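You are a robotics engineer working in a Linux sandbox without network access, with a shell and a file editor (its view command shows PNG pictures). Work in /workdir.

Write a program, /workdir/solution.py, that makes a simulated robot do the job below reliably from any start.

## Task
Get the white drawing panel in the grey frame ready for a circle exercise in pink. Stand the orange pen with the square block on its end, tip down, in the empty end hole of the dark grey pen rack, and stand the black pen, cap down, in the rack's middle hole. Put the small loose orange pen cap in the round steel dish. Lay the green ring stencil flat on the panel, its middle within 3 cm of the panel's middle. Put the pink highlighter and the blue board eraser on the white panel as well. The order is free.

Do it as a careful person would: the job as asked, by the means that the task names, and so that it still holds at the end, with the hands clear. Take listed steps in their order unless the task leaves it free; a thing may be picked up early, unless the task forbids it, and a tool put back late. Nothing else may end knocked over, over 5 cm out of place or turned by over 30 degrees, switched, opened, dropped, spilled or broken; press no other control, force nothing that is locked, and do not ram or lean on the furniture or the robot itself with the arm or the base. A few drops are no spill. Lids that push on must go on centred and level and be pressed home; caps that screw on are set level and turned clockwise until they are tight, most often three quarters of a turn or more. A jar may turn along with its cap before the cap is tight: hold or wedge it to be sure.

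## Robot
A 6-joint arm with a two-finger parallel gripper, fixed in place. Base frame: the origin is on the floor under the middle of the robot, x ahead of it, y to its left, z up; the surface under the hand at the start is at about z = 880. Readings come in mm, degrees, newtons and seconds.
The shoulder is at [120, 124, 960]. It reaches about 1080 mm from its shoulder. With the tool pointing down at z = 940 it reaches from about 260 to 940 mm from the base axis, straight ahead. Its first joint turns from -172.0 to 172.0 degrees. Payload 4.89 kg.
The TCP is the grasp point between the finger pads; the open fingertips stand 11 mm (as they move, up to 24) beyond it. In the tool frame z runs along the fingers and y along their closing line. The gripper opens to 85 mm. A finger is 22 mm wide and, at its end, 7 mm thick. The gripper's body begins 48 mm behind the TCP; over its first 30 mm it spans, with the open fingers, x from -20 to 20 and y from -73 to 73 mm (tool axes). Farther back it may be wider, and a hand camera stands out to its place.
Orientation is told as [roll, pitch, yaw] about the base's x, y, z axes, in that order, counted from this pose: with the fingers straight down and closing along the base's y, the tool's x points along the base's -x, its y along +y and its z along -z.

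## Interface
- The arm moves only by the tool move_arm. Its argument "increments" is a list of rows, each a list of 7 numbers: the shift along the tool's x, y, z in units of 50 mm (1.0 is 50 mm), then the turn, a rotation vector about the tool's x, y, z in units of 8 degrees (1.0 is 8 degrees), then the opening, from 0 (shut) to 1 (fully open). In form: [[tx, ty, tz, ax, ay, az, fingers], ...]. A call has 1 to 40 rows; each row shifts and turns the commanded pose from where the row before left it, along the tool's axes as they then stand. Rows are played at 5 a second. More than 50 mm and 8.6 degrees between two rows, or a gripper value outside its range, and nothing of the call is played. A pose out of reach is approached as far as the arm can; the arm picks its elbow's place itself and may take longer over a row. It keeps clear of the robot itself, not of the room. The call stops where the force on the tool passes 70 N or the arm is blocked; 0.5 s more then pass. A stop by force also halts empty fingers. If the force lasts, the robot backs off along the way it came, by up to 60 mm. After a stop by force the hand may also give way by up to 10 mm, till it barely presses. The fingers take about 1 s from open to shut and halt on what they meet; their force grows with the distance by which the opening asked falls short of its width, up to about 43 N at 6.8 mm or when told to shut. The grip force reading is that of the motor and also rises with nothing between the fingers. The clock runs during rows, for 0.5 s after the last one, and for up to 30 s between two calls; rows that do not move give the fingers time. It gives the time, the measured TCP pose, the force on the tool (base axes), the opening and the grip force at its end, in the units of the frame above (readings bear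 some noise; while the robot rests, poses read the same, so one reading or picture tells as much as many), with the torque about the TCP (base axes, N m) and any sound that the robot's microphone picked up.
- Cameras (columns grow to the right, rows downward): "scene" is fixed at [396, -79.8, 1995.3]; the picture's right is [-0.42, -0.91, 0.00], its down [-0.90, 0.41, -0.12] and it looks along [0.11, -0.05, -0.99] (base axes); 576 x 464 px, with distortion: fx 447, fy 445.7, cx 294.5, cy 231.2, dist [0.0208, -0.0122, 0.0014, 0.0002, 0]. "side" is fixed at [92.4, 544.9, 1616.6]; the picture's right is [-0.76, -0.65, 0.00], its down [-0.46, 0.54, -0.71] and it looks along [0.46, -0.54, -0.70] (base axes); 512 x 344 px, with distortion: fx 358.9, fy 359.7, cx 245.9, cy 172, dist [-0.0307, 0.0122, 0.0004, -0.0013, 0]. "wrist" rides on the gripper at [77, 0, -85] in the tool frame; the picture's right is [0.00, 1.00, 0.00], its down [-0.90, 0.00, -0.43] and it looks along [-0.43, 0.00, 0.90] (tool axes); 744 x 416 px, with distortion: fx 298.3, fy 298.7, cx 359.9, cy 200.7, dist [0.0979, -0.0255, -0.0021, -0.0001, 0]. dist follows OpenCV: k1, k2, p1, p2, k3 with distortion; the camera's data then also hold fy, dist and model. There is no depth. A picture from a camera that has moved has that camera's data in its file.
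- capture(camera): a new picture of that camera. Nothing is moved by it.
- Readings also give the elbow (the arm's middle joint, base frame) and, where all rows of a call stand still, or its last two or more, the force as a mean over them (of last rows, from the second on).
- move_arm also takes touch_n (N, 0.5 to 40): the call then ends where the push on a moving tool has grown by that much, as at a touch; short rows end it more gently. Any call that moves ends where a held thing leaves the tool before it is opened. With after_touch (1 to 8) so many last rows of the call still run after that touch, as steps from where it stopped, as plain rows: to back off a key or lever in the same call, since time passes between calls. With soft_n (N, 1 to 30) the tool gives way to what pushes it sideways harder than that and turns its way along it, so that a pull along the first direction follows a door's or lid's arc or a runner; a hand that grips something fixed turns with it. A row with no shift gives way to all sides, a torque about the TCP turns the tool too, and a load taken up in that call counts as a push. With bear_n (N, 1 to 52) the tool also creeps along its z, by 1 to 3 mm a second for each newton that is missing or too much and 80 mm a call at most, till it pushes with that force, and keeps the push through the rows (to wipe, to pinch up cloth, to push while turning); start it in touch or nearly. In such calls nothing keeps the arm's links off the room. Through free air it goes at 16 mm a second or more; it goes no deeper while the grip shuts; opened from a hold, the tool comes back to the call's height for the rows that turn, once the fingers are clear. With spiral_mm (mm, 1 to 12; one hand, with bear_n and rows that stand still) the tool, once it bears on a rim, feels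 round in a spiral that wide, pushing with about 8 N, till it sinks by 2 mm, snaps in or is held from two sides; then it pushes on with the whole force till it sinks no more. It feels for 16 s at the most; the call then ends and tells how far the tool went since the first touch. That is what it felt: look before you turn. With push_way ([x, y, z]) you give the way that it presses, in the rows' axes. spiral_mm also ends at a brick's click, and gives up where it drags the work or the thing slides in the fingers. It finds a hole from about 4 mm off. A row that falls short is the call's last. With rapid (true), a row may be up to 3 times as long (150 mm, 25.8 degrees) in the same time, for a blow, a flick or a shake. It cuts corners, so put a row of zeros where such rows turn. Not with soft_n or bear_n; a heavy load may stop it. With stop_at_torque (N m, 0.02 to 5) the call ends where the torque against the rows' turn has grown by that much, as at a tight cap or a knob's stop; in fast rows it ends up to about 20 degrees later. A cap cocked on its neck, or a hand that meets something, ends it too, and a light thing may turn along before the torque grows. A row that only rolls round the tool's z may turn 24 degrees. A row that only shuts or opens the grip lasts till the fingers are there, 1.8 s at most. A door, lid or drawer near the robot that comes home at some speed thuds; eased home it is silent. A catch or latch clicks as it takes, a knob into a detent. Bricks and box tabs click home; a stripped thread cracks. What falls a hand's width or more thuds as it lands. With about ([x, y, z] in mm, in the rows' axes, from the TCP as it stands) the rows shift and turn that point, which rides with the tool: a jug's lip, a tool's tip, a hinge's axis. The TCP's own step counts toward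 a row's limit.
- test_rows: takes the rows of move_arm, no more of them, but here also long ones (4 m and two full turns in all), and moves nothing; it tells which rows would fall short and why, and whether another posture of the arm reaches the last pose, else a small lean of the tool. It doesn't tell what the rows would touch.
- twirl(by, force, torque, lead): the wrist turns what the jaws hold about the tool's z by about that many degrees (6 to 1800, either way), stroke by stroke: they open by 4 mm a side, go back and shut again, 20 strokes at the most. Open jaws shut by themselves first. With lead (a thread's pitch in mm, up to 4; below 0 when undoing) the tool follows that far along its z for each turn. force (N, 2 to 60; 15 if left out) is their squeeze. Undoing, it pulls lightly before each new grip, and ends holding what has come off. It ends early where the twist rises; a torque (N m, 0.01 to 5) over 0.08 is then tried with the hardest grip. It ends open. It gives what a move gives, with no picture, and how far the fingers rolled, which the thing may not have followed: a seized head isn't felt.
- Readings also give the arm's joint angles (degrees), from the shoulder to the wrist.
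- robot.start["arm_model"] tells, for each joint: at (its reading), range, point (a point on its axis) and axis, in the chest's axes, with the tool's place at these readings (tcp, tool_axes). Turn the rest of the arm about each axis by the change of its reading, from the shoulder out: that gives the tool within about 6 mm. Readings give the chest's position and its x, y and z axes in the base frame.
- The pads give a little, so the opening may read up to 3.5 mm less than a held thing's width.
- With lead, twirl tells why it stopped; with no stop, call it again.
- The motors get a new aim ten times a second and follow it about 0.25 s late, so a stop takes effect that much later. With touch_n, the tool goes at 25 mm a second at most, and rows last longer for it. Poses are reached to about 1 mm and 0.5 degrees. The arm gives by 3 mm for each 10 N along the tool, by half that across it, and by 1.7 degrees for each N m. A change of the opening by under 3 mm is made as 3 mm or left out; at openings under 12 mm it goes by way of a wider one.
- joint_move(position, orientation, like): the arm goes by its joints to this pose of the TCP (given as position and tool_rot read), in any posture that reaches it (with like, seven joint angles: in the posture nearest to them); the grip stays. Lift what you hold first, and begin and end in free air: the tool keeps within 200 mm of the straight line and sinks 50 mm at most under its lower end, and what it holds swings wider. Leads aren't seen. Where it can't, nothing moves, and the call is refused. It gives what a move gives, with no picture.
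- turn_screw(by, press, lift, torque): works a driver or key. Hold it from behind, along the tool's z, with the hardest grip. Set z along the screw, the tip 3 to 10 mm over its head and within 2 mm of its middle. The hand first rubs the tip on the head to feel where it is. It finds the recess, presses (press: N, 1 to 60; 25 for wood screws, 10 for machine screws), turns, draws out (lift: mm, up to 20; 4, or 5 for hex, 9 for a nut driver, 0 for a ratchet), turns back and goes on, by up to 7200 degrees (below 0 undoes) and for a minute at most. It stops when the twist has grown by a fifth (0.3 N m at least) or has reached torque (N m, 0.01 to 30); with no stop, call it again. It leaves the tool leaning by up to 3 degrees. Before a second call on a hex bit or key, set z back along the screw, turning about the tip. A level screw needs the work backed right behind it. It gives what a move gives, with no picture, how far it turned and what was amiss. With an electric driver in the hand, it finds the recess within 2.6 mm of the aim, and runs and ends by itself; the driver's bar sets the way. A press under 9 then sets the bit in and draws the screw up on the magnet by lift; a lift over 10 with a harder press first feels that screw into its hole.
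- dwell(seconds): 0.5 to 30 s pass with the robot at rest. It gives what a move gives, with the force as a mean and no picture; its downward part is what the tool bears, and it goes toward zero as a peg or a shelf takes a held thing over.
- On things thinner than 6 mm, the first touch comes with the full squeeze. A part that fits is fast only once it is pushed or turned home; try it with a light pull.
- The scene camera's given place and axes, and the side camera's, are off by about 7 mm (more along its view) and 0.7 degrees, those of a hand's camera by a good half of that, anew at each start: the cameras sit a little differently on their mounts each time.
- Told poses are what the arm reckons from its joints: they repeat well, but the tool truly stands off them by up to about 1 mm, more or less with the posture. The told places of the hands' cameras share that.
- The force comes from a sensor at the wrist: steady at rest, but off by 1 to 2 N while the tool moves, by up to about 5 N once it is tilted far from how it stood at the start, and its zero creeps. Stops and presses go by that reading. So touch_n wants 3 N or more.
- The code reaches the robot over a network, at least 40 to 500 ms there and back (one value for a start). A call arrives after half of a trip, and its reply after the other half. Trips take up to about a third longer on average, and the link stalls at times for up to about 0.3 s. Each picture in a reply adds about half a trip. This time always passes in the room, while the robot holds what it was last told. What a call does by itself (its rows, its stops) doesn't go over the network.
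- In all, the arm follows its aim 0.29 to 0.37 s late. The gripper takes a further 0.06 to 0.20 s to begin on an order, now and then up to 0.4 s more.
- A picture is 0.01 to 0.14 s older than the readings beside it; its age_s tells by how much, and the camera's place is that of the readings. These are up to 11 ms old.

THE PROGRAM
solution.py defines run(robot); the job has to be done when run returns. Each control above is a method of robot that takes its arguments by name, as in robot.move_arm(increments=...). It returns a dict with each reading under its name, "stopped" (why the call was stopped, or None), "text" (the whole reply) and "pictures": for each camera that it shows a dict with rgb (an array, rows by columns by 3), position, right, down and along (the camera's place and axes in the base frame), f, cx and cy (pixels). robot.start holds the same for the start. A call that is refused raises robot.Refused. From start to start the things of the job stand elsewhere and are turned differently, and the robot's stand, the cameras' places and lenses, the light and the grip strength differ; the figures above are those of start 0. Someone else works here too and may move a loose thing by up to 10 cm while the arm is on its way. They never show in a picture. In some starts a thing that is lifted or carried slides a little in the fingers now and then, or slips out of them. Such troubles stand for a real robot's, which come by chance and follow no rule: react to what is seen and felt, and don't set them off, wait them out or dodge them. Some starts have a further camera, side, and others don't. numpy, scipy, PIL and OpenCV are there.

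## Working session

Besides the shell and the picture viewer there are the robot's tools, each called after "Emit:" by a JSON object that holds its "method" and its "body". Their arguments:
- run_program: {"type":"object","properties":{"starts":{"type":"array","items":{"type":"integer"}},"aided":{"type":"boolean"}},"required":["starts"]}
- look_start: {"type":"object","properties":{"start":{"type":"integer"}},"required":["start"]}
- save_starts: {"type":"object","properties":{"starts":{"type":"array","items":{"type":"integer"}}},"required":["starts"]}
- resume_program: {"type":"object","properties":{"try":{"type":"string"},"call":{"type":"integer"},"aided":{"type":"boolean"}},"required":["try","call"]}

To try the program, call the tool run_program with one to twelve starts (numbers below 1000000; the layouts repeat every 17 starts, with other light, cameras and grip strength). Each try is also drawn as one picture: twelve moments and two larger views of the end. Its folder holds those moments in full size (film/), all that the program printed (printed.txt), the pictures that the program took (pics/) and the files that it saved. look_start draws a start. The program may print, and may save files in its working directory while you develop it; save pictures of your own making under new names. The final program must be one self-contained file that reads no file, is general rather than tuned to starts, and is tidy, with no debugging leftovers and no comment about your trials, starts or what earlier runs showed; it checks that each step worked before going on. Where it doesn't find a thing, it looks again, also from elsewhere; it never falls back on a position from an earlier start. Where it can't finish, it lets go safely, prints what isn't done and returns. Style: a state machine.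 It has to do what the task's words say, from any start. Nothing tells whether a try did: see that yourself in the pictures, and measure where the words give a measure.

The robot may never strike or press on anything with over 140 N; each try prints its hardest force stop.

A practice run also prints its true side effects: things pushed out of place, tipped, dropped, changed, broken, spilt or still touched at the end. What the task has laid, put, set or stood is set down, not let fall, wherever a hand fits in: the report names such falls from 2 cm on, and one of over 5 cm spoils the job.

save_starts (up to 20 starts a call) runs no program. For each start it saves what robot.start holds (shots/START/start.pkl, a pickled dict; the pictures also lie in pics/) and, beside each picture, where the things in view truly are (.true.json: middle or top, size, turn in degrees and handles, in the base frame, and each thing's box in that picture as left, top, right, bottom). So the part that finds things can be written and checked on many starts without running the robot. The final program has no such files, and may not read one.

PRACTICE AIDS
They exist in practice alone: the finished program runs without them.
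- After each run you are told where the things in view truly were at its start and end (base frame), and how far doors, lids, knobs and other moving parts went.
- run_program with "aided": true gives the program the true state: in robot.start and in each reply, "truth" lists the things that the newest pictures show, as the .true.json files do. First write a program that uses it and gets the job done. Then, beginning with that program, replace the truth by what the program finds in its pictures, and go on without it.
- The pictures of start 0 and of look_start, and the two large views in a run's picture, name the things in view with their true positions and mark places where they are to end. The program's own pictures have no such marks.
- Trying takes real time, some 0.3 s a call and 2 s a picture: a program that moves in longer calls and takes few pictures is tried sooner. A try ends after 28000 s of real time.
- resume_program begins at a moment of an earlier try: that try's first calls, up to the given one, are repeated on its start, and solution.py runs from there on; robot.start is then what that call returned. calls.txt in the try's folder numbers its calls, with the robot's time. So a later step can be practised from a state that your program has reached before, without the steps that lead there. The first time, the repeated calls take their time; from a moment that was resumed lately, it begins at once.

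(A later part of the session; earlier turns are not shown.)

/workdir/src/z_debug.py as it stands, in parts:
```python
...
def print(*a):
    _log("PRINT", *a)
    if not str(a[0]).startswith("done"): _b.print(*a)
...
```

View /workdir/runs/027_start205/film.png

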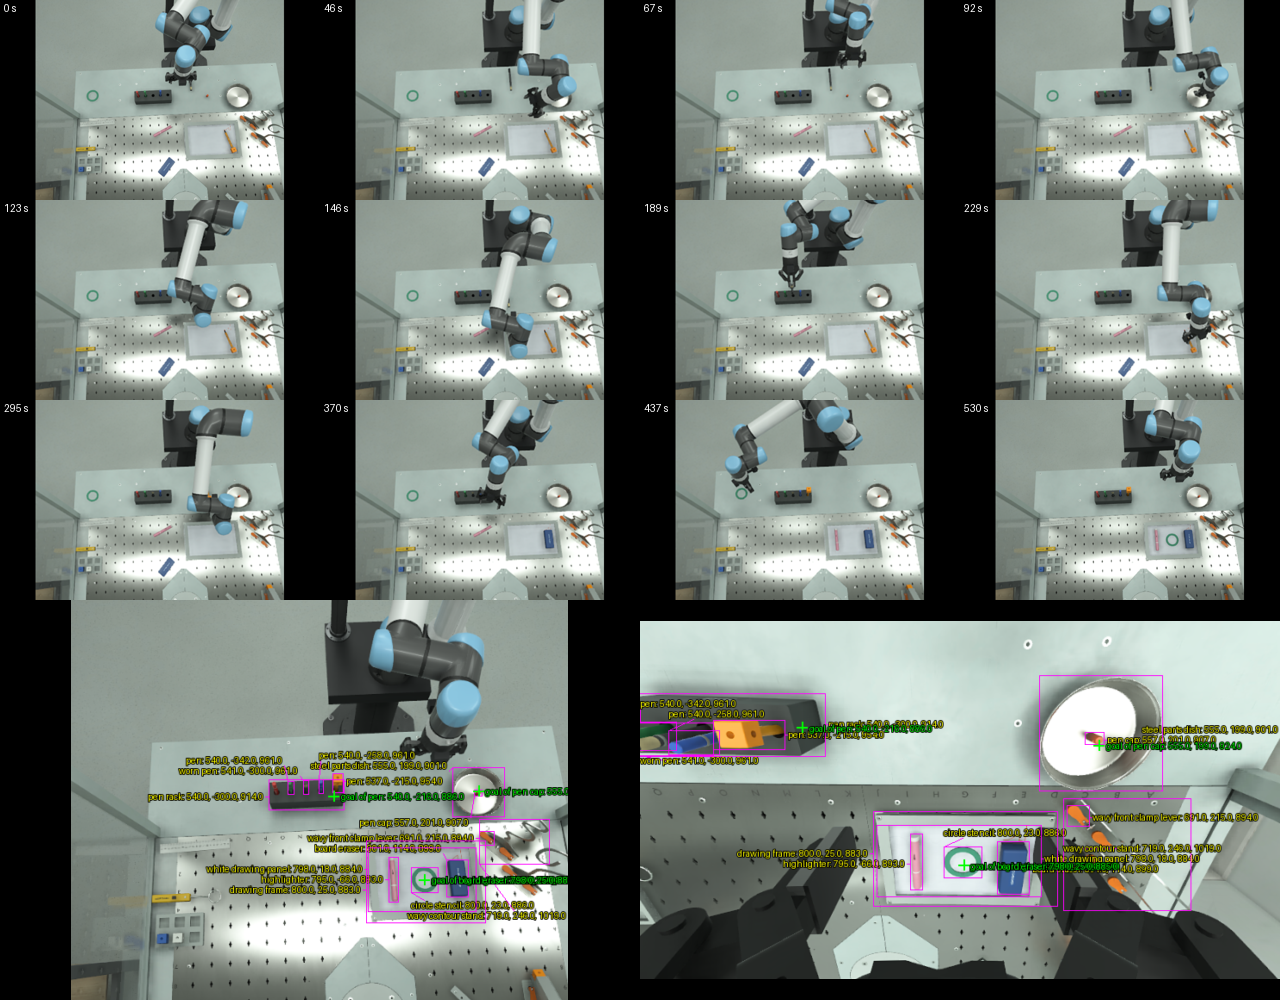

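```bash
cd /workdir; cp solution.py sol_027.py; cp -r src src_bak3; ls runs/027_start204; tail -75 runs/027_start204/calls.txt | cut -c1-200
```

```text
calls.txt
film
film.png
pics
printed.txt
solution.py
126 356.7 s move_arm
127 358.9 s move_arm
128 359.1 s capture
129 364.2 s move_arm
130 364.3 s capture
131 367.8 s move_arm
132 368.0 s capture
133 370.8 s move_arm
134 372.6 s move_arm
135 376.3 s move_arm
136 377.7 s move_arm
137 380.0 s move_arm
138 381.7 s move_arm
139 382.9 s move_arm
140 384.5 s move_arm
141 386.4 s move_arm
142 388.0 s move_arm
143 390.4 s move_arm
144 390.6 s capture
145 393.9 s move_arm
146 394.1 s capture
147 397.0 s move_arm
148 398.8 s move_arm
149 402.3 s move_arm
150 403.7 s move_arm
151 406.4 s move_arm
152 410.9 s move_arm
153 412.1 s move_arm
154 413.9 s move_arm
155 415.7 s move_arm
156 417.4 s move_arm
157 420.2 s move_arm
158 420.4 s capture
159 424.0 s move_arm
160 424.2 s capture
161 426.6 s move_arm
162 428.4 s move_arm
163 432.0 s move_arm
164 434.1 s move_arm
165 436.4 s move_arm
166 438.8 s move_arm
167 440.0 s move_arm
168 441.8 s move_arm
169 443.7 s move_arm
170 445.3 s move_arm
171 447.8 s move_arm
172 447.9 s capture
173 452.3 s move_arm
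174 452.4 s capture
175 454.9 s move_arm
176 456.8 s move_arm
177 460.3 s move_arm
178 462.4 s move_arm
179 464.6 s move_arm
180 468.5 s move_arm
181 470.5 s move_arm
182 472.1 s move_arm
183 474.1 s move_arm
184 475.5 s move_arm
185 477.9 s move_arm
186 478.1 s capture
187 481.8 s move_arm
188 482.0 s capture
189 486.4 s move_arm
190 486.6 s capture
191 489.6 s move_arm
192 489.7 s capture
193 493.5 s move_arm
194 493.7 s capture
195 498.8 s move_arm
196 498.9 s capture
197 501.8 s move_arm
198 502.0 s capture
199 504.8 s move_arm
200 507.2 s move_arm
```

```bash
cd /workdir; cat exlib.py; for f in ex_ring.py ex_ring2.py ex_ring3.py ex_ring4.py; do echo "#### $f"; cat $f; done; ls runs | tr '\n' ' '
```

```text
import numpy as np, cv2, pickle, time
from scipy.spatial.transform import Rotation as Rot
LOG=open('log.txt','w')
def print(*a):
    LOG.write(' '.join(map(str,a))+'\n'); LOG.flush()
R0=np.diag([-1.,1,-1])
def rot(rpy): return Rot.from_euler('xyz',rpy,degrees=True).as_matrix()@R0
def rows_to(p,R,p1,R1,g,step=45,ang=7.5):
    rv=Rot.from_matrix(R.T@R1).as_rotvec()
    n=max(1,int(np.ceil(max(np.linalg.norm(p1-p)/step,np.degrees(np.linalg.norm(rv))/ang))))
    rows=[]
    for i in range(n):
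        Ri=R@Rot.from_rotvec(rv*i/n).as_matrix()
        rows.append([*(Ri.T@(p1-p)/n/50),*(np.degrees(rv)/n/8),g])
    return [[float(x) for x in r] for r in rows]
class A:
    def __init__(s,robot):
        s.r=robot; s.last=robot.start; s.sync(); s.g=1.0
    def sync(s):
        s.p=np.array(s.last['position']); s.R=rot(s.last['tool_rot'])
    def show(s,tag):
        r=s.last
        print(tag,'|',r['time'],r['position'],r['tool_rot'],'F',r['contact_force'],'M',r['moment'],'o',r['opening'],r['grasp_force'],(r['stopped'] or '')[:60])
    def go(s,p,rpy=None,g=None,still=2,step=45,**k):
        if g is not None: s.g=g/85
        s.sync()
        R=s.R if rpy is None else rot(rpy); p=np.array(p,float)
        rows=rows_to(s.p,s.R,p,R,s.g,step)+[[0]*6+[s.g]]*still
        s.last=s.r.move_arm(increments=rows[:40],**k); s.p,s.R=p,R
        s.show(f'go {p.round(1)} {rpy}')
        if s.last['stopped']: s.sync()
        return s.last
    def grip(s,g):
        s.g=g/85; s.last=s.r.move_arm(increments=[[0]*6+[s.g]]*3); s.show(f'grip {g}')
    def cap(s,c='wrist',names=()):
        r=s.r.capture(camera=c)
        for t in r.get('truth',[]):
            if t['name'] in names: print('   T',t['name'],t.get('centre'),t.get('yaw'),t.get('tilt'))
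        return r
    def where(s,name):
        return [t for t in s.cap(names=[name])['truth'] if t['name']==name][0]
#### ex_ring.py

def run(robot):
    job = Job(robot); arm = job.arm
    LOG = open("log.txt", "w")
    def say(*a): LOG.write(" ".join(map(str, a)) + "\n"); LOG.flush()
    def where():
        arm.look()
        t = [t for t in arm.reading["truth"] if t["name"] == "circle stencil"]
        return np.array(t[0]["centre"]) if t else None
    T = {t["name"]: t for t in robot.start["truth"]}
    ring = np.array(T["circle stencil"]["centre"]); home = ring.copy()
    yaw = outward(ring)
    rng = np.random.default_rng(1)
    arm.go(Pose(ring + 250 * Z, leaning(yaw)))
    for rep in range(REPS):
      for name, opening, squeeze, off, press in VARIANTS:
        y = yaw + rng.uniform(-25, 25)
        arm.go(Pose(ring * (1, 1, 0) + 1000 * Z, leaning(y)))
        r = where()
        if r is None: say("gone"); return
        ring = r
        axes = leaning(y); at = ring + axes[:, 1] * off + np.append(rng.normal(0, 1, 2), 0)
        arm.set_opening(opening)
        arm.go(Pose(at, axes).at_height(880 + finger_reach(opening) + 8))
        arm.follow(*Move(arm.tool, arm.tool.shifted(-20 * Z)).way(step=3.5), touch_n=4.0)
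        z0 = arm.tool.at[2]
        if press: arm.go(arm.tool.shifted(-press * Z))
        arm.set_opening(squeeze)
        d = arm.reading; info = f"{name:10s} z={z0:.1f}/{arm.tool.at[2]:.1f} o={d['opening']} g={d['grasp_force']} Fz={d['contact_force'][2]}"
        t0 = d["time"]; res = "held"
        try:
            arm.follow(*Move(arm.tool, arm.tool.shifted(17 * Z)).way(step=5))
            info += f" up: o={arm.opening} g={arm.reading['grasp_force']}"
            top = arm.tool.at[2]; o0 = arm.opening
            for k in range(3):
                for target in (home + (-10, 110, 0) if False else home + (15, -90, 0), home + (0, 0, 0)):
                    arm.follow(*Move(arm.tool, Pose(target + axes[:, 1] * off, axes).at_height(top)).way(step=32))
            info += f" end: o={arm.opening} g={arm.reading['grasp_force']}"
            r = where(); res = "held" if r is not None and r[2] > 886 else "NOT HELD"
            info += f" ringz={r[2] - (arm.tool.at[2] - finger_reach(arm.opening)):.1f}"
            arm.lower(30)
        except Setback as e:
            res = f"LOST after {arm.reading['time'] - t0:.1f}s"
        say(res, info)
        arm.set_opening(opening)
        arm.go(arm.tool.at_height(1000)); arm.set_opening(85); ring = arm.tool.at
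#### ex_ring2.py

def run(robot):
    job = Job(robot); arm = job.arm
    LOG = open("log.txt", "w")
    def say(*a): LOG.write(" ".join(map(str, a)) + "\n"); LOG.flush()
    def where():
        arm.look()
        t = [t for t in arm.reading["truth"] if t["name"] == "circle stencil"]
        return (np.array(t[0]["centre"]), t[0]["tilt"]) if t else (None, None)
    T = {t["name"]: t for t in robot.start["truth"]}
    ring = np.array(T["circle stencil"]["centre"]); home = ring.copy()
    yaw = outward(ring)
    rng = np.random.default_rng(1)
    arm.go(Pose(ring + 250 * Z, leaning(yaw)))
    for rep in range(REPS):
      for name, opening, squeeze, unload, step in VARIANTS:
        y = yaw + rng.uniform(-25, 25)
        arm.go(Pose(home * (1, 1, 0) + (0, -40, 1080), leaning(y)))
        r, _ = where()
        if r is None: say("gone"); return
        ring = r
        axes = leaning(y); at = ring + np.append(rng.normal(0, 1, 2), 0)
        arm.set_opening(opening)
        arm.go(Pose(at, axes).at_height(880 + finger_reach(opening) + 8))
        arm.lower(20)
        z0 = arm.tool.at[2]
        if unload: arm.go(arm.tool.shifted(unload * Z))
        try: arm.set_opening(squeeze)
        except Setback: say("LOST at grasp", name); continue
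        d = arm.reading; info = f"{name:10s} z={z0:.1f}/{arm.tool.at[2]:.1f} o={d['opening']} g={d['grasp_force']} Fz={d['contact_force'][2]}"
        t0 = d["time"]; res = "held"
        try:
            arm.follow(*Move(arm.tool, arm.tool.shifted(17 * Z)).way(step=step))
            info += f" up: o={arm.opening} g={arm.reading['grasp_force']}"
            top = arm.tool.at[2]
            st = [home + (15, -90, 0), home] * 2
            poses = [arm.tool] + [Pose(t, leaning(y + 15 * (-1) ** k)).at_height(top) for k, t in enumerate(st)]
            ways = [Move(a, b).way(step=32) for a, b in zip(poses, poses[1:])]
            arm.follow(np.concatenate([w[0] for w in ways]), np.concatenate([w[1] for w in ways]))
            info += f" end: o={arm.opening} g={arm.reading['grasp_force']}"
            r, tilt = where(); res = "held" if r is not None and r[2] > 886 else "NOT HELD"
            if r is not None: info += f" ringz={r[2] - (arm.tool.at[2] - finger_reach(arm.opening)):.1f} tilt={tilt}"
            arm.lower(30)
        except Setback as e:
            res = f"LOST after {arm.reading['time'] - t0:.1f}s"
        say(res, info)
        arm.set_opening(opening)
        arm.go(arm.tool.at_height(1000))

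REPS = 6
VARIANTS = [("fast", 82, 68, 0, 32), ("slow", 82, 68, 0, 2), ("unload", 82, 68, 3.0, 32), ("light71", 82, 71, 0, 32),
            ("in38", 22, 38, 0, 32), ("in43", 22, 43, 0, 32), ("dia64", 82, 65.5, 0, 32)]
#### ex_ring3.py

def run(robot):
    job = Job(robot); arm = job.arm
    LOG = open("log.txt", "w")
    def say(*a): LOG.write(" ".join(map(str, a)) + "\n"); LOG.flush()
    def where():
        arm.look()
        t = [t for t in arm.reading["truth"] if t["name"] == "circle stencil"]
        return np.array(t[0]["centre"]) if t else None
    T = {t["name"]: t for t in robot.start["truth"]}
    ring = np.array(T["circle stencil"]["centre"]); home = ring.copy(); away = home + (15, -90, 0)
    yaw = outward(ring)
    rng = np.random.default_rng(2)
    arm.go(Pose(ring + 250 * Z, leaning(yaw)))
    for rep in range(REPS):
      for name, squeeze, unload in VARIANTS:
        y = yaw + rng.uniform(-25, 25)
        axes = leaning(y); at = ring + np.append(rng.normal(0, 1, 2), 0)
        arm.asked = 82
        arm.go(Pose(at, axes).at_height(880 + finger_reach(82) + 8))
        arm.lower(20)
        z0 = arm.tool.at[2]
        arm.go(arm.tool.shifted(unload * Z))
        res = ""; t0 = arm.reading["time"]; info = name
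        st = [away, home] * 2 + [away] if length(ring - home) < length(ring - away) else [home, away] * 2 + [home]
        try:
            arm.set_opening(squeeze)
            d = arm.reading; info = f"{name:10s} z={z0:.1f}/{arm.tool.at[2]:.1f} o={d['opening']} g={d['grasp_force']} Fz={d['contact_force'][2]} dt={d['time']-t0:.1f}"
            t0 = d["time"]
            poses = [arm.tool] + [Pose(t, leaning(y + 15 * (-1) ** k)).at_height(913) for k, t in enumerate([arm.tool.at] + st)]
            ways = [Move(a, b).way(step=32) for a, b in zip(poses, poses[1:])]
            arm.follow(np.concatenate([w[0] for w in ways]), np.concatenate([w[1] for w in ways]))
            info += f" end: o={arm.opening} g={arm.reading['grasp_force']}"
            arm.lower(30)
        except Setback as e:
            res = f"@{arm.reading['time'] - t0:.1f}"
        arm.set_opening(84)
        arm.go(Pose(home * (1, 1, 0) + (0, -40, 1060), leaning(y)))
        ring = where()
        if ring is None: say("gone"); return
        say(("held" if length(ring - st[-1]) < 6 else "LOST") + res, info)

REPS = 6
VARIANTS = [("a71.0u3", 71.0, 3.0), ("b71.0u3.6", 71.0, 3.6), ("c71.5u3.6", 71.5, 3.6), ("d70.5u3", 70.5, 3.0)]
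#### ex_ring4.py

def run(robot):
    job = Job(robot); arm = job.arm
    LOG = open("log.txt", "w")
    def say(*a): LOG.write(" ".join(map(str, a)) + "\n"); LOG.flush()
    def where():
        arm.look()
        t = [t for t in arm.reading["truth"] if t["name"] == "circle stencil"]
        return t[0] if t else None
    T = {t["name"]: t for t in robot.start["truth"]}
    ring = np.array(T["circle stencil"]["centre"]); home = ring.copy()
    panel = T["white drawing panel"]; p = np.array(panel.get("centre", panel.get("top"))); R = turn(Z, panel["yaw"] + 90)
    home = (p + R @ (-350, -650, 0)) * (1, 1, 0) + 881 * Z; away = home + R @ (55, 45, 0)
    yaw = outward(ring)
    rng = np.random.default_rng(int(ring[0]))
    job.swing_to(max(yaw, -65))
    arm.go(Pose(ring + 200 * Z, leaning(yaw)))
    t = where()
    for rep in range(REPS):
      for name in rng.permutation(VARIANTS):
        if t is None: say("gone"); return
        ring = np.array(t["centre"]); y = yaw + rng.uniform(-20, 20)
        axes = leaning(y); off = 29.3 if name == "wall" else 0.0
        spot = rng.uniform(-6, 6) if name != "wall" else 0.0
        at = ring + axes[:, 1] * off + axes[:, 0] * spot
        wide = 24 if name == "wall" else 80
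        arm.asked = wide
        arm.go(Pose(at, axes).at_height(880 + finger_reach(wide) + 10))
        arm.lower(22)
        info = dict(v=str(name), rel=round((y - t["yaw"]) % 360, 1), spot=round(spot, 1), z0=arm.tool.at[2])
        st = [away, home, away] if length(ring - home) < length(ring - away) else [home, away, home]
        st = [s + axes[:, 1] * off for s in st]
        res = ""; t0 = arm.reading["time"]
        try:
            if name == "heavy": arm.go(arm.tool.shifted(-6 * Z))
            if name == "wall": arm.go(arm.tool.shifted(-2.5 * Z))
            arm.set_opening({"full": 0, "wall": 9}.get(name, 68))
            if name.startswith("light"):
                w = arm.opening; info["w"] = w
                ask = w - 0.5
                for k in range(4):
                    arm.set_opening(w + 4.5)
                    if name == "lightup" and k == 0: arm.go(arm.tool.shifted(1.5 * Z))
                    arm.set_opening(ask)
                    g = arm.reading["grasp_force"]; info.setdefault("gs", []).append((round(ask, 1), arm.opening, g))
                    if 2.5 < g < 9: break
                    ask += -0.3 if g < 3 else 0.3
            d = arm.reading; info.update(o=d["opening"], g=d["grasp_force"], Fz=d["contact_force"][2], M=d["moment"], rot=d["tool_rot"][:2])
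            t0 = d["time"]
            poses = [arm.tool] + [Pose(s, leaning(y + 10 * (-1) ** k * (k > 0))).at_height(899 + finger_reach(arm.opening)) for k, s in enumerate([arm.tool.at] + st)]
            ways = [Move(a, b).way(step=16) for a, b in zip(poses, poses[1:])]
            arm.follow(np.concatenate([w[0] for w in ways]), np.concatenate([w[1] for w in ways]))
            info.update(eo=arm.opening, eg=arm.reading["grasp_force"], dur=round(arm.reading["time"] - t0, 1))
            arm.lower(30)
        except Setback as e:
            res = round(arm.reading["time"] - t0, 1)
        arm.set_opening(wide)
        arm.go(Pose((home + away) / 2 * (1, 1, 0) + (0, 0, 1050), leaning(y)))
        t = where()
        if t: info["ok"] = bool(length((np.array(t["centre"]) - st[-1] + axes[:, 1] * off)[:2]) < 14 and not res); info["moved"] = round(length(np.array(t["centre"]) - ring))
        info["lost"] = res
        say(info)

REPS = 7
VARIANTS = ["firm", "heavy", "full", "light", "lightup", "wall"]
002_start0 003_start0 004_start0 005_start0 008_start0 009_start0 010_start1 010_start2 010_start3 010_start6 011_start1 011_start6 012_start0 012_start3 013_start1 013_start3 013_start6 013_start7 014_start0 014_start2 015_start14 016_start126 016_start13 016_start14 017_start14 017_start4 017_start5 017_start6 017_start8 017_start9 018_start10 018_start11 018_start14 019_start0 019_start12 019_start13 019_start15 019_start16 019_start2 019_start4 019_start9 020_start0 020_start12 021_start0 021_start12 021_start4 022_start11 022_start12 022_start135 022_start3 022_start7 023_start11 023_start12 023_start135 023_start3 023_start7 024_start0 024_start11 024_start15 024_start3 024_start4 024_start8 025_start11 025_start13 025_start135 025_start14 025_start3 025_start7 026_start1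 026_start13 026_start135 026_start14 026_start3 026_start6 027_start204 027_start205 027_start206 027_start207 027_start208 027_start209 027_start210 027_start211 027_start212 
```

```bash
cd /workdir; python - <<'E'
import glob,collections,re
import numpy as np
array=np.array
for f in sorted(glob.glob('runs/02[01]_*/log.txt')):
    c=collections.defaultdict(list)
    for l in open(f):
        if l.startswith('{'):
            d=eval(l,{'np':np}); c[d['v']].append((d.get('ok'),d['lost']))
    print(f,{k:f"{sum(bool(a) for a,b in v)}/{len(v)} {[b for a,b in v if b]}" for k,v in c.items()})
E
for f in runs/02[2-6]_*/log.txt; do echo $f $(grep -c "^GRASP ring" $f) $(grep "^PRINT ring" $f | cut -c12-50 | tr '\n' '|'); done
```

```text
runs/020_start0/log.txt {}
runs/020_start12/log.txt {}
runs/021_start0/log.txt {}
runs/021_start12/log.txt {}
runs/021_start4/log.txt {}
runs/022_start11/log.txt 0
runs/022_start12/log.txt 0
runs/022_start135/log.txt 0
runs/022_start3/log.txt 0
runs/022_start7/log.txt 0
runs/023_start11/log.txt 19 carry: it is not in the fingers| carry: it is not in the fingers| carry: it is not in the fingers| carry: it is not in the fingers| carry: it is not in the fingers| carry: it is not in the fingers| carry: it is not in the fingers| carry: it is not in the fingers| carry: it is not in the fingers| carry: it is not in the fingers| carry: it is not in the fingers| carry: it is not in the fingers|CARRY it is not in the fingers|CARRY it is not in the fingers|CARRY it is not in the fingers|
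runs/023_start12/log.txt 8 CARRY it is not in the fingers|
runs/023_start135/log.txt 1
runs/023_start3/log.txt 6 carry: it is not in the fingers| carry: it is not in the fingers| carry: it is not in the fingers| carry: it is not in the fingers| carry: it is not in the fingers|
runs/023_start7/log.txt 4 grasp: stopped in row 3: the held thin| carry: it is not in the fingers| carry: it is not in the fingers| carry: it is not in the fingers|
runs/024_start0/log.txt 0
runs/024_start11/log.txt 0
runs/024_start15/log.txt 0
runs/024_start3/log.txt 0
runs/024_start4/log.txt 0
runs/024_start8/log.txt 0
runs/025_start11/log.txt 3 carry: stopped in row 30: the held thi| reach: the arm fell short of a pose| recover: the arm fell short of a pose| carry: stopped in row 13: the held thi|
runs/025_start13/log.txt 1
runs/025_start135/log.txt 1
runs/025_start14/log.txt 1
runs/025_start3/log.txt 1
runs/025_start7/log.txt 1
runs/026_start1/log.txt 1
runs/026_start13/log.txt 1
runs/026_start135/log.txt 1
runs/026_start14/log.txt 1
runs/026_start3/log.txt 1
runs/026_start6/log.txt 1
```

```bash
cd /workdir; ls runs/024_start0; python - <<'E'
import glob,collections,re
import numpy as np
array=np.array
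tot=collections.defaultdict(list)
for f in sorted(glob.glob('runs/02[2-4]_*/log.txt')):
    c=collections.defaultdict(list)
    for l in open(f):
        if l.startswith('{'):
            d=eval(l,{'np':np}); c[d['v']].append((d.get('ok'),d['lost'])); tot[d['v']].append(d.get('ok'))
    if c: print(f,{k:f"{sum(bool(a) for a,b in v)}/{len(v)} {[b for a,b in v if b]}" for k,v in sorted(c.items())})
print({k:f'{sum(map(bool,v))}/{len(v)}' for k,v in tot.items()})
E
grep -h "'wall'" runs/024_start0/log.txt runs/024_start3/log.txt | cut -c1-300;  grep -h "'heavy'" runs/024_start0/log.txt runs/024_start3/log.txt | cut -c1-300
```

```text
calls.txt
film
film.png
log.txt
pics
printed.txt
solution.py
runs/024_start0/log.txt {'firm': '2/7 [1.4, 2.0, 2.0, 1.5, 1.3]', 'full': '4/7 [1.1, 1.1, 3.3]', 'heavy': '6/7 [5.2]', 'light': '6/7 []', 'lightup': '0/7 []', 'wall': '2/7 [1.6, 5.5, 1.2, 1.4, 1.3]'}
runs/024_start11/log.txt {'firm': '6/7 [1.2]', 'full': '0/7 [8.1, 1.2, 1.0, 2.1, 5.4, 5.7, 5.6]', 'heavy': '4/7 [1.5, 6.0, 3.9]', 'light': '4/7 []', 'lightup': '0/7 []', 'wall': '2/7 [1.3, 1.2, 1.2, 1.2, 1.2]'}
runs/024_start15/log.txt {'firm': '5/7 [1.5, 6.4]', 'full': '3/7 [7.7, 2.2, 5.8, 5.5]', 'heavy': '5/7 [2.2, 5.1]', 'light': '5/7 [18.3]', 'lightup': '1/7 []', 'wall': '0/7 [1.5, 1.5, 1.4, 1.5, 2.6, 1.5, 8.0]'}
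runs/024_start3/log.txt {'firm': '6/7 [2.3]', 'full': '3/7 [1.4, 2.2, 1.2, 1.0]', 'heavy': '5/7 [5.6, 1.4]', 'light': '1/7 [15.1, 0.5, 2.4]', 'lightup': '0/7 []', 'wall': '2/7 [2.1, 5.7, 3.4, 1.0, 1.7]'}
runs/024_start4/log.txt {'firm': '2/7 [5.6, 2.1, 2.1, 1.5]', 'full': '4/7 [1.5, 1.6, 1.6]', 'heavy': '7/7 []', 'light': '4/7 []', 'lightup': '1/7 []', 'wall': '1/7 [1.5, 1.5, 1.5, 1.4, 1.4, 1.4]'}
runs/024_start8/log.txt {'firm': '6/7 [1.2]', 'full': '3/7 [1.5, 1.3, 2.5, 2.8]', 'heavy': '6/7 [1.4]', 'light': '5/7 []', 'lightup': '0/7 []', 'wall': '4/7 [1.2, 1.1, 1.2]'}
{'wall': '11/42', 'light': '25/42', 'firm': '27/42', 'heavy': '33/42', 'full': '17/42', 'lightup': '2/42'}
{'v': 'wall', 'rel': 254.3, 'spot': 0.0, 'z0': np.float64(904.2), 'o': 13.3, 'g': 23.7, 'Fz': 8.0, 'M': [0.06, 0.0, 0.01], 'rot': [0.0, -0.1], 'ok': False, 'moved': 7, 'lost': 1.6}
{'v': 'wall', 'rel': 296.9, 'spot': 0.0, 'z0': np.float64(904.1), 'o': 13.3, 'g': 21.0, 'Fz': 7.1, 'M': [-0.11, 0.04, 0.0], 'rot': [0.0, 0.0], 'ok': False, 'moved': 54, 'lost': 5.5}
{'v': 'wall', 'rel': 316.4, 'spot': 0.0, 'z0': np.float64(904.4), 'o': 13.3, 'g': 20.8, 'Fz': 7.1, 'M': [0.05, 0.01, 0.0], 'rot': [0.0, -0.1], 'ok': False, 'moved': 3, 'lost': 1.2}
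{'v': 'wall', 'rel': 316.0, 'spot': 0.0, 'z0': np.float64(904.4), 'o': 13.3, 'g': 23.0, 'Fz': 7.3, 'M': [0.1, -0.12, 0.0], 'rot': [0.1, -0.2], 'ok': False, 'moved': 6, 'lost': 1.4}
{'v': 'wall', 'rel': 326.1, 'spot': 0.0, 'z0': np.float64(904.3), 'o': 13.3, 'g': 23.2, 'Fz': 7.8, 'M': [0.07, 0.05, 0.02], 'rot': [0.0, -0.1], 'eo': 13.3, 'eg': 22.9, 'dur': 6.1, 'ok': True, 'moved': 74, 'lost': ''}
{'v': 'wall', 'rel': 13.0, 'spot': 0.0, 'z0': np.float64(904.4), 'o': 13.3, 'g': 21.6, 'Fz': 7.1, 'M': [0.03, 0.01, 0.02], 'rot': [0.2, -0.2], 'ok': False, 'moved': 4, 'lost': 1.3}
{'v': 'wall', 'rel': 20.5, 'spot': 0.0, 'z0': np.float64(904.2), 'o': 13.3, 'g': 21.3, 'Fz': 7.9, 'M': [0.08, 0.01, 0.0], 'rot': [0.0, -0.1], 'eo': 13.3, 'eg': 20.3, 'dur': 5.7, 'ok': True, 'moved': 38, 'lost': ''}
{'v': 'wall', 'rel': 19.2, 'spot': 0.0, 'z0': np.float64(903.2), 'o': 13.2, 'g': 16.5, 'Fz': 7.7, 'M': [0.07, -0.06, 0.0], 'rot': [0.1, 0.1], 'eo': 13.2, 'eg': 15.8, 'dur': 5.9, 'ok': True, 'moved': 71, 'lost': ''}
{'v': 'wall', 'rel': 28.9, 'spot': 0.0, 'z0': np.float64(902.9), 'o': 13.2, 'g': 20.6, 'Fz': 7.3, 'M': [0.11, -0.04, 0.01], 'rot': [0.1, 0.0], 'eo': 13.2, 'eg': 20.2, 'dur': 6.1, 'ok': True, 'moved': 69, 'lost': ''}
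{'v': 'wall', 'rel': 82.8, 'spot': 0.0, 'z0': np.float64(903.0), 'o': 12.8, 'g': 15.7, 'Fz': 7.7, 'M': [0.02, -0.04, -0.01], 'rot': [0.1, 0.1], 'ok': False, 'moved': 17, 'lost': 2.1}
{'v': 'wall', 'rel': 132.1, 'spot': 0.0, 'z0': np.float64(903.2), 'o': 13.2, 'g': 18.7, 'Fz': 6.7, 'M': [0.08, -0.09, -0.04], 'rot': [0.0, -0.1], 'ok': False, 'moved': 71, 'lost': 5.7}
{'v': 'wall', 'rel': 168.4, 'spot': 0.0, 'z0': np.float64(903.1), 'o': 13.2, 'g': 20.1, 'Fz': 7.7, 'M': [-0.01, -0.09, 0.02], 'rot': [-0.1, -0.1], 'ok': False, 'moved': 80, 'lost': 3.4}
{'v': 'wall', 'rel': 228.0, 'spot': 0.0, 'z0': np.float64(903.1), 'o': 13.2, 'g': 15.5, 'Fz': 7.8, 'M': [0.01, -0.04, 0.02], 'rot': [0.1, -0.4], 'ok': False, 'moved': 5, 'lost': 1.0}
{'v': 'wall', 'rel': 252.3, 'spot': 0.0, 'z0': np.float64(903.1), 'o': 13.2, 'g': 19.1, 'Fz': 7.6, 'M': [0.0, 0.02, 0.0], 'rot': [0.0, -0.3], 'ok': False, 'moved': 11, 'lost': 1.7}
{'v': 'heavy', 'rel': 284.2, 'spot': -5.4, 'z0': np.float64(893.0), 'o': 71.9, 'g': 18.9, 'Fz': 19.1, 'M': [0.15, 0.07, -0.01], 'rot': [0.0, -0.1], 'eo': 71.9, 'eg': 17.0, 'dur': 6.1, 'ok': True, 'moved': 75, 'lost': ''}
{'v': 'heavy', 'rel': 304.2, 'spot': -0.8, 'z0': np.float64(893.2), 'o': 71.6, 'g': 16.2, 'Fz': 19.2, 'M': [-0.07, 0.14, -0.01], 'rot': [0.0, 0.1], 'eo': 71.6, 'eg': 19.9, 'dur': 6.3, 'ok': True, 'moved': 78, 'lost': ''}
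{'v': 'heavy', 'rel': 272.9, 'spot': 5.7, 'z0': np.float64(893.1), 'o': 71.6, 'g': 20.2, 'Fz': 19.2, 'M': [0.19, -0.09, -0.02], 'rot': [0.0, -0.2], 'eo': 71.6, 'eg': 18.9, 'dur': 6.1, 'ok': True, 'moved': 70, 'lost': ''}
{'v': 'heavy', 'rel': 330.4, 'spot': -2.6, 'z0': np.float64(893.4), 'o': 71.9, 'g': 20.4, 'Fz': 19.9, 'M': [0.24, -0.05, -0.01], 'rot': [0.0, -0.1], 'eo': 71.9, 'eg': 18.6, 'dur': 6.1, 'ok': True, 'moved': 65, 'lost': ''}
{'v': 'heavy', 'rel': 354.4, 'spot': 0.3, 'z0': np.float64(893.3), 'o': 71.6, 'g': 21.2, 'Fz': 19.4, 'M': [0.2, 0.1, -0.02], 'rot': [0.0, -0.1], 'eo': 71.6, 'eg': 19.5, 'dur': 6.3, 'ok': True, 'moved': 79, 'lost': ''}
{'v': 'heavy', 'rel': 359.2, 'spot': -2.5, 'z0': np.float64(893.3), 'o': 71.9, 'g': 16.9, 'Fz': 19.5, 'M': [0.03, 0.25, 0.02], 'rot': [0.0, -0.1], 'ok': False, 'moved': 28, 'lost': 5.2}
{'v': 'heavy', 'rel': 45.0, 'spot': -1.2, 'z0': np.float64(893.1), 'o': 71.9, 'g': 20.5, 'Fz': 20.2, 'M': [0.23, -0.04, -0.01], 'rot': [0.0, -0.1], 'eo': 71.9, 'eg': 19.4, 'dur': 6.1, 'ok': True, 'moved': 71, 'lost': ''}
{'v': 'heavy', 'rel': 28.4, 'spot': 1.5, 'z0': np.float64(891.9), 'o': 71.9, 'g': 17.0, 'Fz': 19.8, 'M': [0.34, -0.09, 0.01], 'rot': [0.1, 0.0], 'ok': False, 'moved': 68, 'lost': 5.6}
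{'v': 'heavy', 'rel': 65.8, 'spot': -1.2, 'z0': np.float64(891.5), 'o': 71.5, 'g': 17.7, 'Fz': 19.1, 'M': [0.13, -0.02, -0.01], 'rot': [0.1, -0.1], 'eo': 71.5, 'eg': 17.4, 'dur': 5.9, 'ok': True, 'moved': 70, 'lost': ''}
{'v': 'heavy', 'rel': 67.8, 'spot': 0.3, 'z0': np.float64(891.7), 'o': 71.5, 'g': 17.8, 'Fz': 19.9, 'M': [0.22, 0.13, -0.01], 'rot': [0.1, -0.2], 'eo': 71.5, 'eg': 17.1, 'dur': 5.8, 'ok': True, 'moved': 52, 'lost': ''}
{'v': 'heavy', 'rel': 104.3, 'spot': -2.8, 'z0': np.float64(891.7), 'o': 71.9, 'g': 17.5, 'Fz': 19.6, 'M': [0.25, 0.09, -0.01], 'rot': [0.1, -0.1], 'eo': 71.9, 'eg': 16.2, 'dur': 5.9, 'ok': True, 'moved': 73, 'lost': ''}
{'v': 'heavy', 'rel': 232.7, 'spot': 1.6, 'z0': np.float64(893.8), 'o': 71.5, 'g': 17.5, 'Fz': 20.1, 'M': [0.19, -0.17, -0.03], 'rot': [0.1, 0.1], 'eo': 71.5, 'eg': 17.1, 'dur': 6.1, 'ok': True, 'moved': 85, 'lost': ''}
{'v': 'heavy', 'rel': 255.2, 'spot': 4.9, 'z0': np.float64(891.8), 'o': 71.9, 'g': 17.7, 'Fz': 19.6, 'M': [0.18, 0.1, 0.0], 'rot': [0.1, -0.2], 'ok': False, 'moved': 4, 'lost': 1.4}
{'v': 'heavy', 'rel': 249.7, 'spot': -0.2, 'z0': np.float64(891.8), 'o': 71.5, 'g': 17.2, 'Fz': 20.0, 'M': [0.05, -0.06, -0.03], 'rot': [0.1, 0.1], 'eo': 71.5, 'eg': 16.3, 'dur': 5.9, 'ok': True, 'moved': 74, 'lost': ''}
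```

Emit:
{"method": "run_program", "body": {"starts": [213,214,215,216,217,218,219,220,1003,1006,1010,1014]}}

```text
start 213: the program ran to its end; ended at 528 s after 196 calls; force stops 0; side effects: none; picture: runs/028_start213/film.png
truly, at the start (base frame, mm): pen middle [726.0, -490.0, 894.0], turned 62.0 degrees; pen rack first hole top [300.0, -535.0, 886.0], turned -135.0 degrees; worn pen middle [325.0, -356.0, 886.0], turned -135.0 degrees; pen cap middle [466.0, -368.0, 893.0], turned -135.0 degrees; steel parts dish middle [635.0, -147.0, 901.0], turned 40.0 degrees; circle stencil middle [85.0, -682.0, 881.0], turned -2.0 degrees; white drawing panel top [652.0, -547.0, 885.0], turned -135.0 degrees; highlighter middle [308.0, -821.0, 888.0], turned 149.0 degrees; board eraser middle [511.0, -787.0, 894.0], turned -130.0 degrees; wavy contour stand middle [753.0, -334.0, 1019.0], turned -180.0 degrees; wavy front clamp lever middle [711.0, -336.0, 894.0], turned to -0.0 degrees (shut 0.0, open 90.0); wavy rear clamp lever middle [782.0, -336.0, 894.0], turned to -0.0 degrees (shut 0.0, open 90.0)
truly, at the end (base frame, mm): pen middle [304.0, -535.0, 954.0], turned 48.0 degrees; pen rack first hole top [300.0, -535.0, 886.0], turned -135.0 degrees; worn pen middle [241.0, -593.0, 961.0], turned -134.0 degrees; pen cap middle [634.0, -145.0, 907.0], turned -105.0 degrees; steel parts dish middle [635.0, -147.0, 901.0], turned 40.0 degrees; circle stencil middle [655.0, -546.0, 886.0], turned 51.0 degrees; white drawing panel top [652.0, -547.0, 885.0], turned -135.0 degrees; highlighter middle [596.0, -616.0, 893.0], turned 135.0 degrees; board eraser middle [720.0, -484.0, 899.0], turned -45.0 degrees
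truly, parts that move: wavy front clamp lever turns from 0 (shut) to 90 (open) degrees: -0 at the start, -0 to -0 on the way, -0 at the end; wavy rear clamp lever turns from 0 (shut) to 90 (open) degrees: -0 at the start, -0 to -0 on the way, -0 at the end; spiral front clamp lever turns from 0 (shut) to 90 (open) degrees: -0 at the start, -0 to -0 on the way, -0 at the end; spiral rear clamp lever turns from 0 (shut) to 90 (open) degrees: -0 at the start, -0 to -0 on the way, -0 at the end; main switch turns from 0 (shut) to 90 (open) degrees: 90 at the start, 90 to 90 on the way, 90 at the end; wand switch slides from 0 (shut) to 8 (open) mm: 0 at the start, 0 to 0 on the way, 0 at the end
eraser, reach: the fingers met something on their way down
ring, carry: stopped in row 6: the held thing left the tool; the commanded pose is now the measured one
ring, carry: stopped in row 23: the held thing left the tool; the commanded pose is now the measured one
done: put the orange pen cap in the dish
done: stand the black pen in the rack's middle hole
done: stand the orange pen in the rack's end hole
done: put the eraser on the panel
done: put the highlighter on the panel
done: lay the ring stencil in the middle of the panel

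start 214: the program ran to its end; ended at 413 s after 158 calls; force stops 0; side effects: none; picture: runs/028_start214/film.png
truly, at the start (base frame, mm): pen middle [759.0, 167.0, 894.0], turned 107.0 degrees; pen rack first hole top [490.0, -166.0, 886.0], turned -90.0 degrees; worn pen middle [382.0, -22.0, 886.0], turned -90.0 degrees; pen rack third hole top [490.0, -250.0, 886.0], turned -90.0 degrees; pen cap middle [490.0, 69.0, 893.0], turned -90.0 degrees; steel parts dish middle [473.0, 246.0, 901.0], turned 116.0 degrees; circle stencil middle [493.0, -599.0, 881.0], turned 63.0 degrees; white drawing panel top [748.0, 74.0, 885.0], turned -90.0 degrees; highlighter middle [774.0, -132.0, 888.0], turned 21.0 degrees; board eraser middle [820.0, -298.0, 894.0], turned 67.0 degrees; pen middle [490.0, -334.0, 961.0], turned -93.0 degrees; pen middle [490.0, -292.0, 961.0], turned -88.0 degrees; pen middle [490.0, -208.0, 961.0], turned -86.0 degrees; pen rack middle [490.0, -250.0, 914.0], turned -90.0 degrees; pen cap middle [490.0, -335.0, 899.0], turned -93.0 degrees; ruler middle [622.0, -578.0, 882.0], turned -88.0 degrees
truly, at the end (base frame, mm): pen middle [488.0, -168.0, 954.0], turned 91.0 degrees; pen rack first hole top [490.0, -166.0, 886.0], turned -90.0 degrees; worn pen middle [491.0, -250.0, 961.0], turned -73.0 degrees; pen rack third hole top [490.0, -250.0, 886.0], turned -90.0 degrees; pen cap middle [476.0, 246.0, 907.0], turned -90.0 degrees; steel parts dish middle [473.0, 246.0, 901.0], turned 116.0 degrees; circle stencil middle [748.0, 74.0, 886.0], turned 123.0 degrees; white drawing panel top [748.0, 74.0, 885.0], turned -90.0 degrees; highlighter middle [744.0, -16.0, 893.0], turned 0.0 degrees; board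 eraser middle [750.0, 163.0, 899.0], turned 0.0 degrees; pen middle [490.0, -208.0, 961.0], turned -86.0 degrees; pen middle [490.0, -292.0, 961.0], turned -88.0 degrees; pen rack middle [490.0, -250.0, 914.0], turned -90.0 degrees; white drawing panel middle [748.0, 67.0, 884.0], turned -90.0 degrees; drawing frame middle [750.0, 75.0, 883.0], turned -90.0 degrees; pen cap middle [492.0, -251.0, 899.0], turned -73.0 degrees
truly, parts that move: wavy front clamp lever turns from 0 (shut) to 90 (open) degrees: -0 at the start, -0 to -0 on the way, -0 at the end; main switch turns from 0 (shut) to 90 (open) degrees: 90 at the start, 90 to 90 on the way, 90 at the end; wavy rear clamp lever turns from 0 (shut) to 90 (open) degrees: -0 at the start, -0 to -0 on the way, -0 at the end; spiral front clamp lever turns from 0 (shut) to 90 (open) degrees: -0 at the start, -0 to -0 on the way, -0 at the end; pen drawer slides from 0 (shut) to 400 (open) mm: 0 at the start, 0 to 0 on the way, 0 at the end; spiral rear clamp lever turns from 0 (shut) to 90 (open) degrees: -0 at the start, -0 to -0 on the way, -0 at the end; reset button slides from 0 (shut) to 4 (open) mm: -0 at the start, -0 to -0 on the way, -0 at the end; wand switch slides from 0 (shut) to 8 (open) mm: 0 at the start, 0 to 0 on the way, 0 at the end
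done: put the orange pen cap in the dish
done: stand the black pen in the rack's middle hole
done: stand the orange pen in the rack's end hole
done: put the eraser on the panel
done: put the highlighter on the panel
done: lay the ring stencil in the middle of the panel

start 215: the program ran to its end; ended at 443 s after 159 calls; force stops 0; side effects: none; picture: runs/028_start215/film.png
truly, at the start (base frame, mm): pen middle [809.0, 217.0, 894.0], turned 107.0 degrees; pen rack first hole top [540.0, -116.0, 886.0], turned -90.0 degrees; worn pen middle [432.0, 28.0, 886.0], turned -90.0 degrees; pen cap middle [540.0, 119.0, 893.0], turned -90.0 degrees; steel parts dish middle [500.0, 366.0, 901.0], turned -57.0 degrees; circle stencil middle [477.0, -601.0, 881.0], turned -70.0 degrees; white drawing panel top [798.0, 124.0, 885.0], turned -90.0 degrees; highlighter middle [700.0, -247.0, 888.0], turned -149.0 degrees; board eraser middle [917.0, -334.0, 894.0], turned 107.0 degrees; pen cap middle [369.0, 27.0, 885.0], turned -90.0 degrees; wavy front clamp lever middle [690.0, 315.0, 894.0], turned to -0.0 degrees (shut 0.0, open 90.0); wavy contour stand middle [719.0, 346.0, 1019.0], turned -135.0 degrees
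truly, at the end (base frame, mm): pen middle [537.0, -118.0, 954.0], turned 90.0 degrees; pen rack first hole top [540.0, -116.0, 886.0], turned -90.0 degrees; worn pen middle [541.0, -200.0, 961.0], turned -71.0 degrees; pen cap middle [498.0, 363.0, 907.0], turned -90.0 degrees; steel parts dish middle [500.0, 366.0, 901.0], turned -57.0 degrees; circle stencil middle [801.0, 124.0, 886.0], turned -9.0 degrees; white drawing panel top [798.0, 124.0, 885.0], turned -90.0 degrees; highlighter middle [803.0, 34.0, 893.0], turned 180.0 degrees; board eraser middle [802.0, 204.0, 899.0], turned 180.0 degrees; pen middle [540.0, -158.0, 961.0], turned -86.0 degrees; pen middle [540.0, -242.0, 961.0], turned -88.0 degrees; pen rack middle [540.0, -200.0, 914.0], turned -90.0 degrees; pen middle [540.0, -284.0, 961.0], turned -93.0 degrees; white drawing panel middle [798.0, 117.0, 884.0], turned -90.0 degrees; drawing frame middle [800.0, 125.0, 883.0], turned -90.0 degrees
truly, parts that move: wavy front clamp lever turns from 0 (shut) to 90 (open) degrees: -0 at the start, -0 to -0 on the way, -0 at the end; wavy rear clamp lever turns from 0 (shut) to 90 (open) degrees: -0 at the start, -0 to -0 on the way, -0 at the end; spiral front clamp lever turns from 0 (shut) to 90 (open) degrees: -0 at the start, -0 to -0 on the way, -0 at the end; spiral rear clamp lever turns from 0 (shut) to 90 (open) degrees: -0 at the start, -0 to -0 on the way, -0 at the end; main switch turns from 0 (shut) to 90 (open) degrees: 90 at the start, 90 to 90 on the way, 90 at the end; wand switch slides from 0 (shut) to 8 (open) mm: 0 at the start, 0 to 0 on the way, 0 at the end; emergency stop slides from 0 (shut) to 8 (open) mm: 0 at the start, 0 to 0 on the way, 0 at the end
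done: put the orange pen cap in the dish
done: stand the black pen in the rack's middle hole
done: stand the orange pen in the rack's end hole
done: put the eraser on the panel
done: put the highlighter on the panel
done: lay the ring stencil in the middle of the panel

start 216: the program ran to its end; ended at 497 s after 173 calls; force stops 0; side effects: none; picture: runs/028_start216/film.png
truly, at the start (base frame, mm): pen middle [809.0, 117.0, 894.0], turned 107.0 degrees; pen rack first hole top [540.0, -216.0, 886.0], turned -90.0 degrees; worn pen middle [432.0, -72.0, 886.0], turned -90.0 degrees; pen cap middle [540.0, 19.0, 893.0], turned -90.0 degrees; steel parts dish middle [412.0, 252.0, 901.0], turned -122.0 degrees; circle stencil middle [443.0, -485.0, 881.0], turned 44.0 degrees; white drawing panel top [798.0, 24.0, 885.0], turned -90.0 degrees; highlighter middle [703.0, -372.0, 888.0], turned 14.0 degrees; board eraser middle [883.0, -311.0, 894.0], turned 65.0 degrees; pen middle [540.0, -258.0, 961.0], turned -86.0 degrees; pen middle [540.0, -342.0, 961.0], turned -88.0 degrees; pen middle [540.0, -384.0, 961.0], turned -93.0 degrees; pen rack middle [540.0, -300.0, 914.0], turned -90.0 degrees; pen cap middle [369.0, -73.0, 885.0], turned -90.0 degrees
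truly, at the end (base frame, mm): pen middle [543.0, -214.0, 954.0], turned 92.0 degrees; pen rack first hole top [540.0, -216.0, 886.0], turned -90.0 degrees; worn pen middle [539.0, -300.0, 961.0], turned -69.0 degrees; pen cap middle [410.0, 249.0, 907.0], turned -59.0 degrees; steel parts dish middle [412.0, 252.0, 901.0], turned -122.0 degrees; circle stencil middle [798.0, 24.0, 886.0], turned 104.0 degrees; white drawing panel top [798.0, 24.0, 885.0], turned -90.0 degrees; highlighter middle [797.0, -67.0, 893.0], turned 0.0 degrees; board eraser middle [803.0, 103.0, 899.0], turned 0.0 degrees; pen middle [540.0, -258.0, 961.0], turned -86.0 degrees; wavy front clamp lever middle [691.0, 215.0, 894.0], turned to -0.0 degrees (shut 0.0, open 90.0); white drawing panel middle [798.0, 17.0, 884.0], turned -90.0 degrees; wavy contour stand middle [719.0, 246.0, 1019.0], turned -135.0 degrees; drawing frame middle [800.0, 25.0, 883.0], turned -90.0 degrees; pen middle [540.0, -342.0, 961.0], turned -88.0 degrees; pen rack middle [540.0, -300.0, 914.0], turned -90.0 degrees
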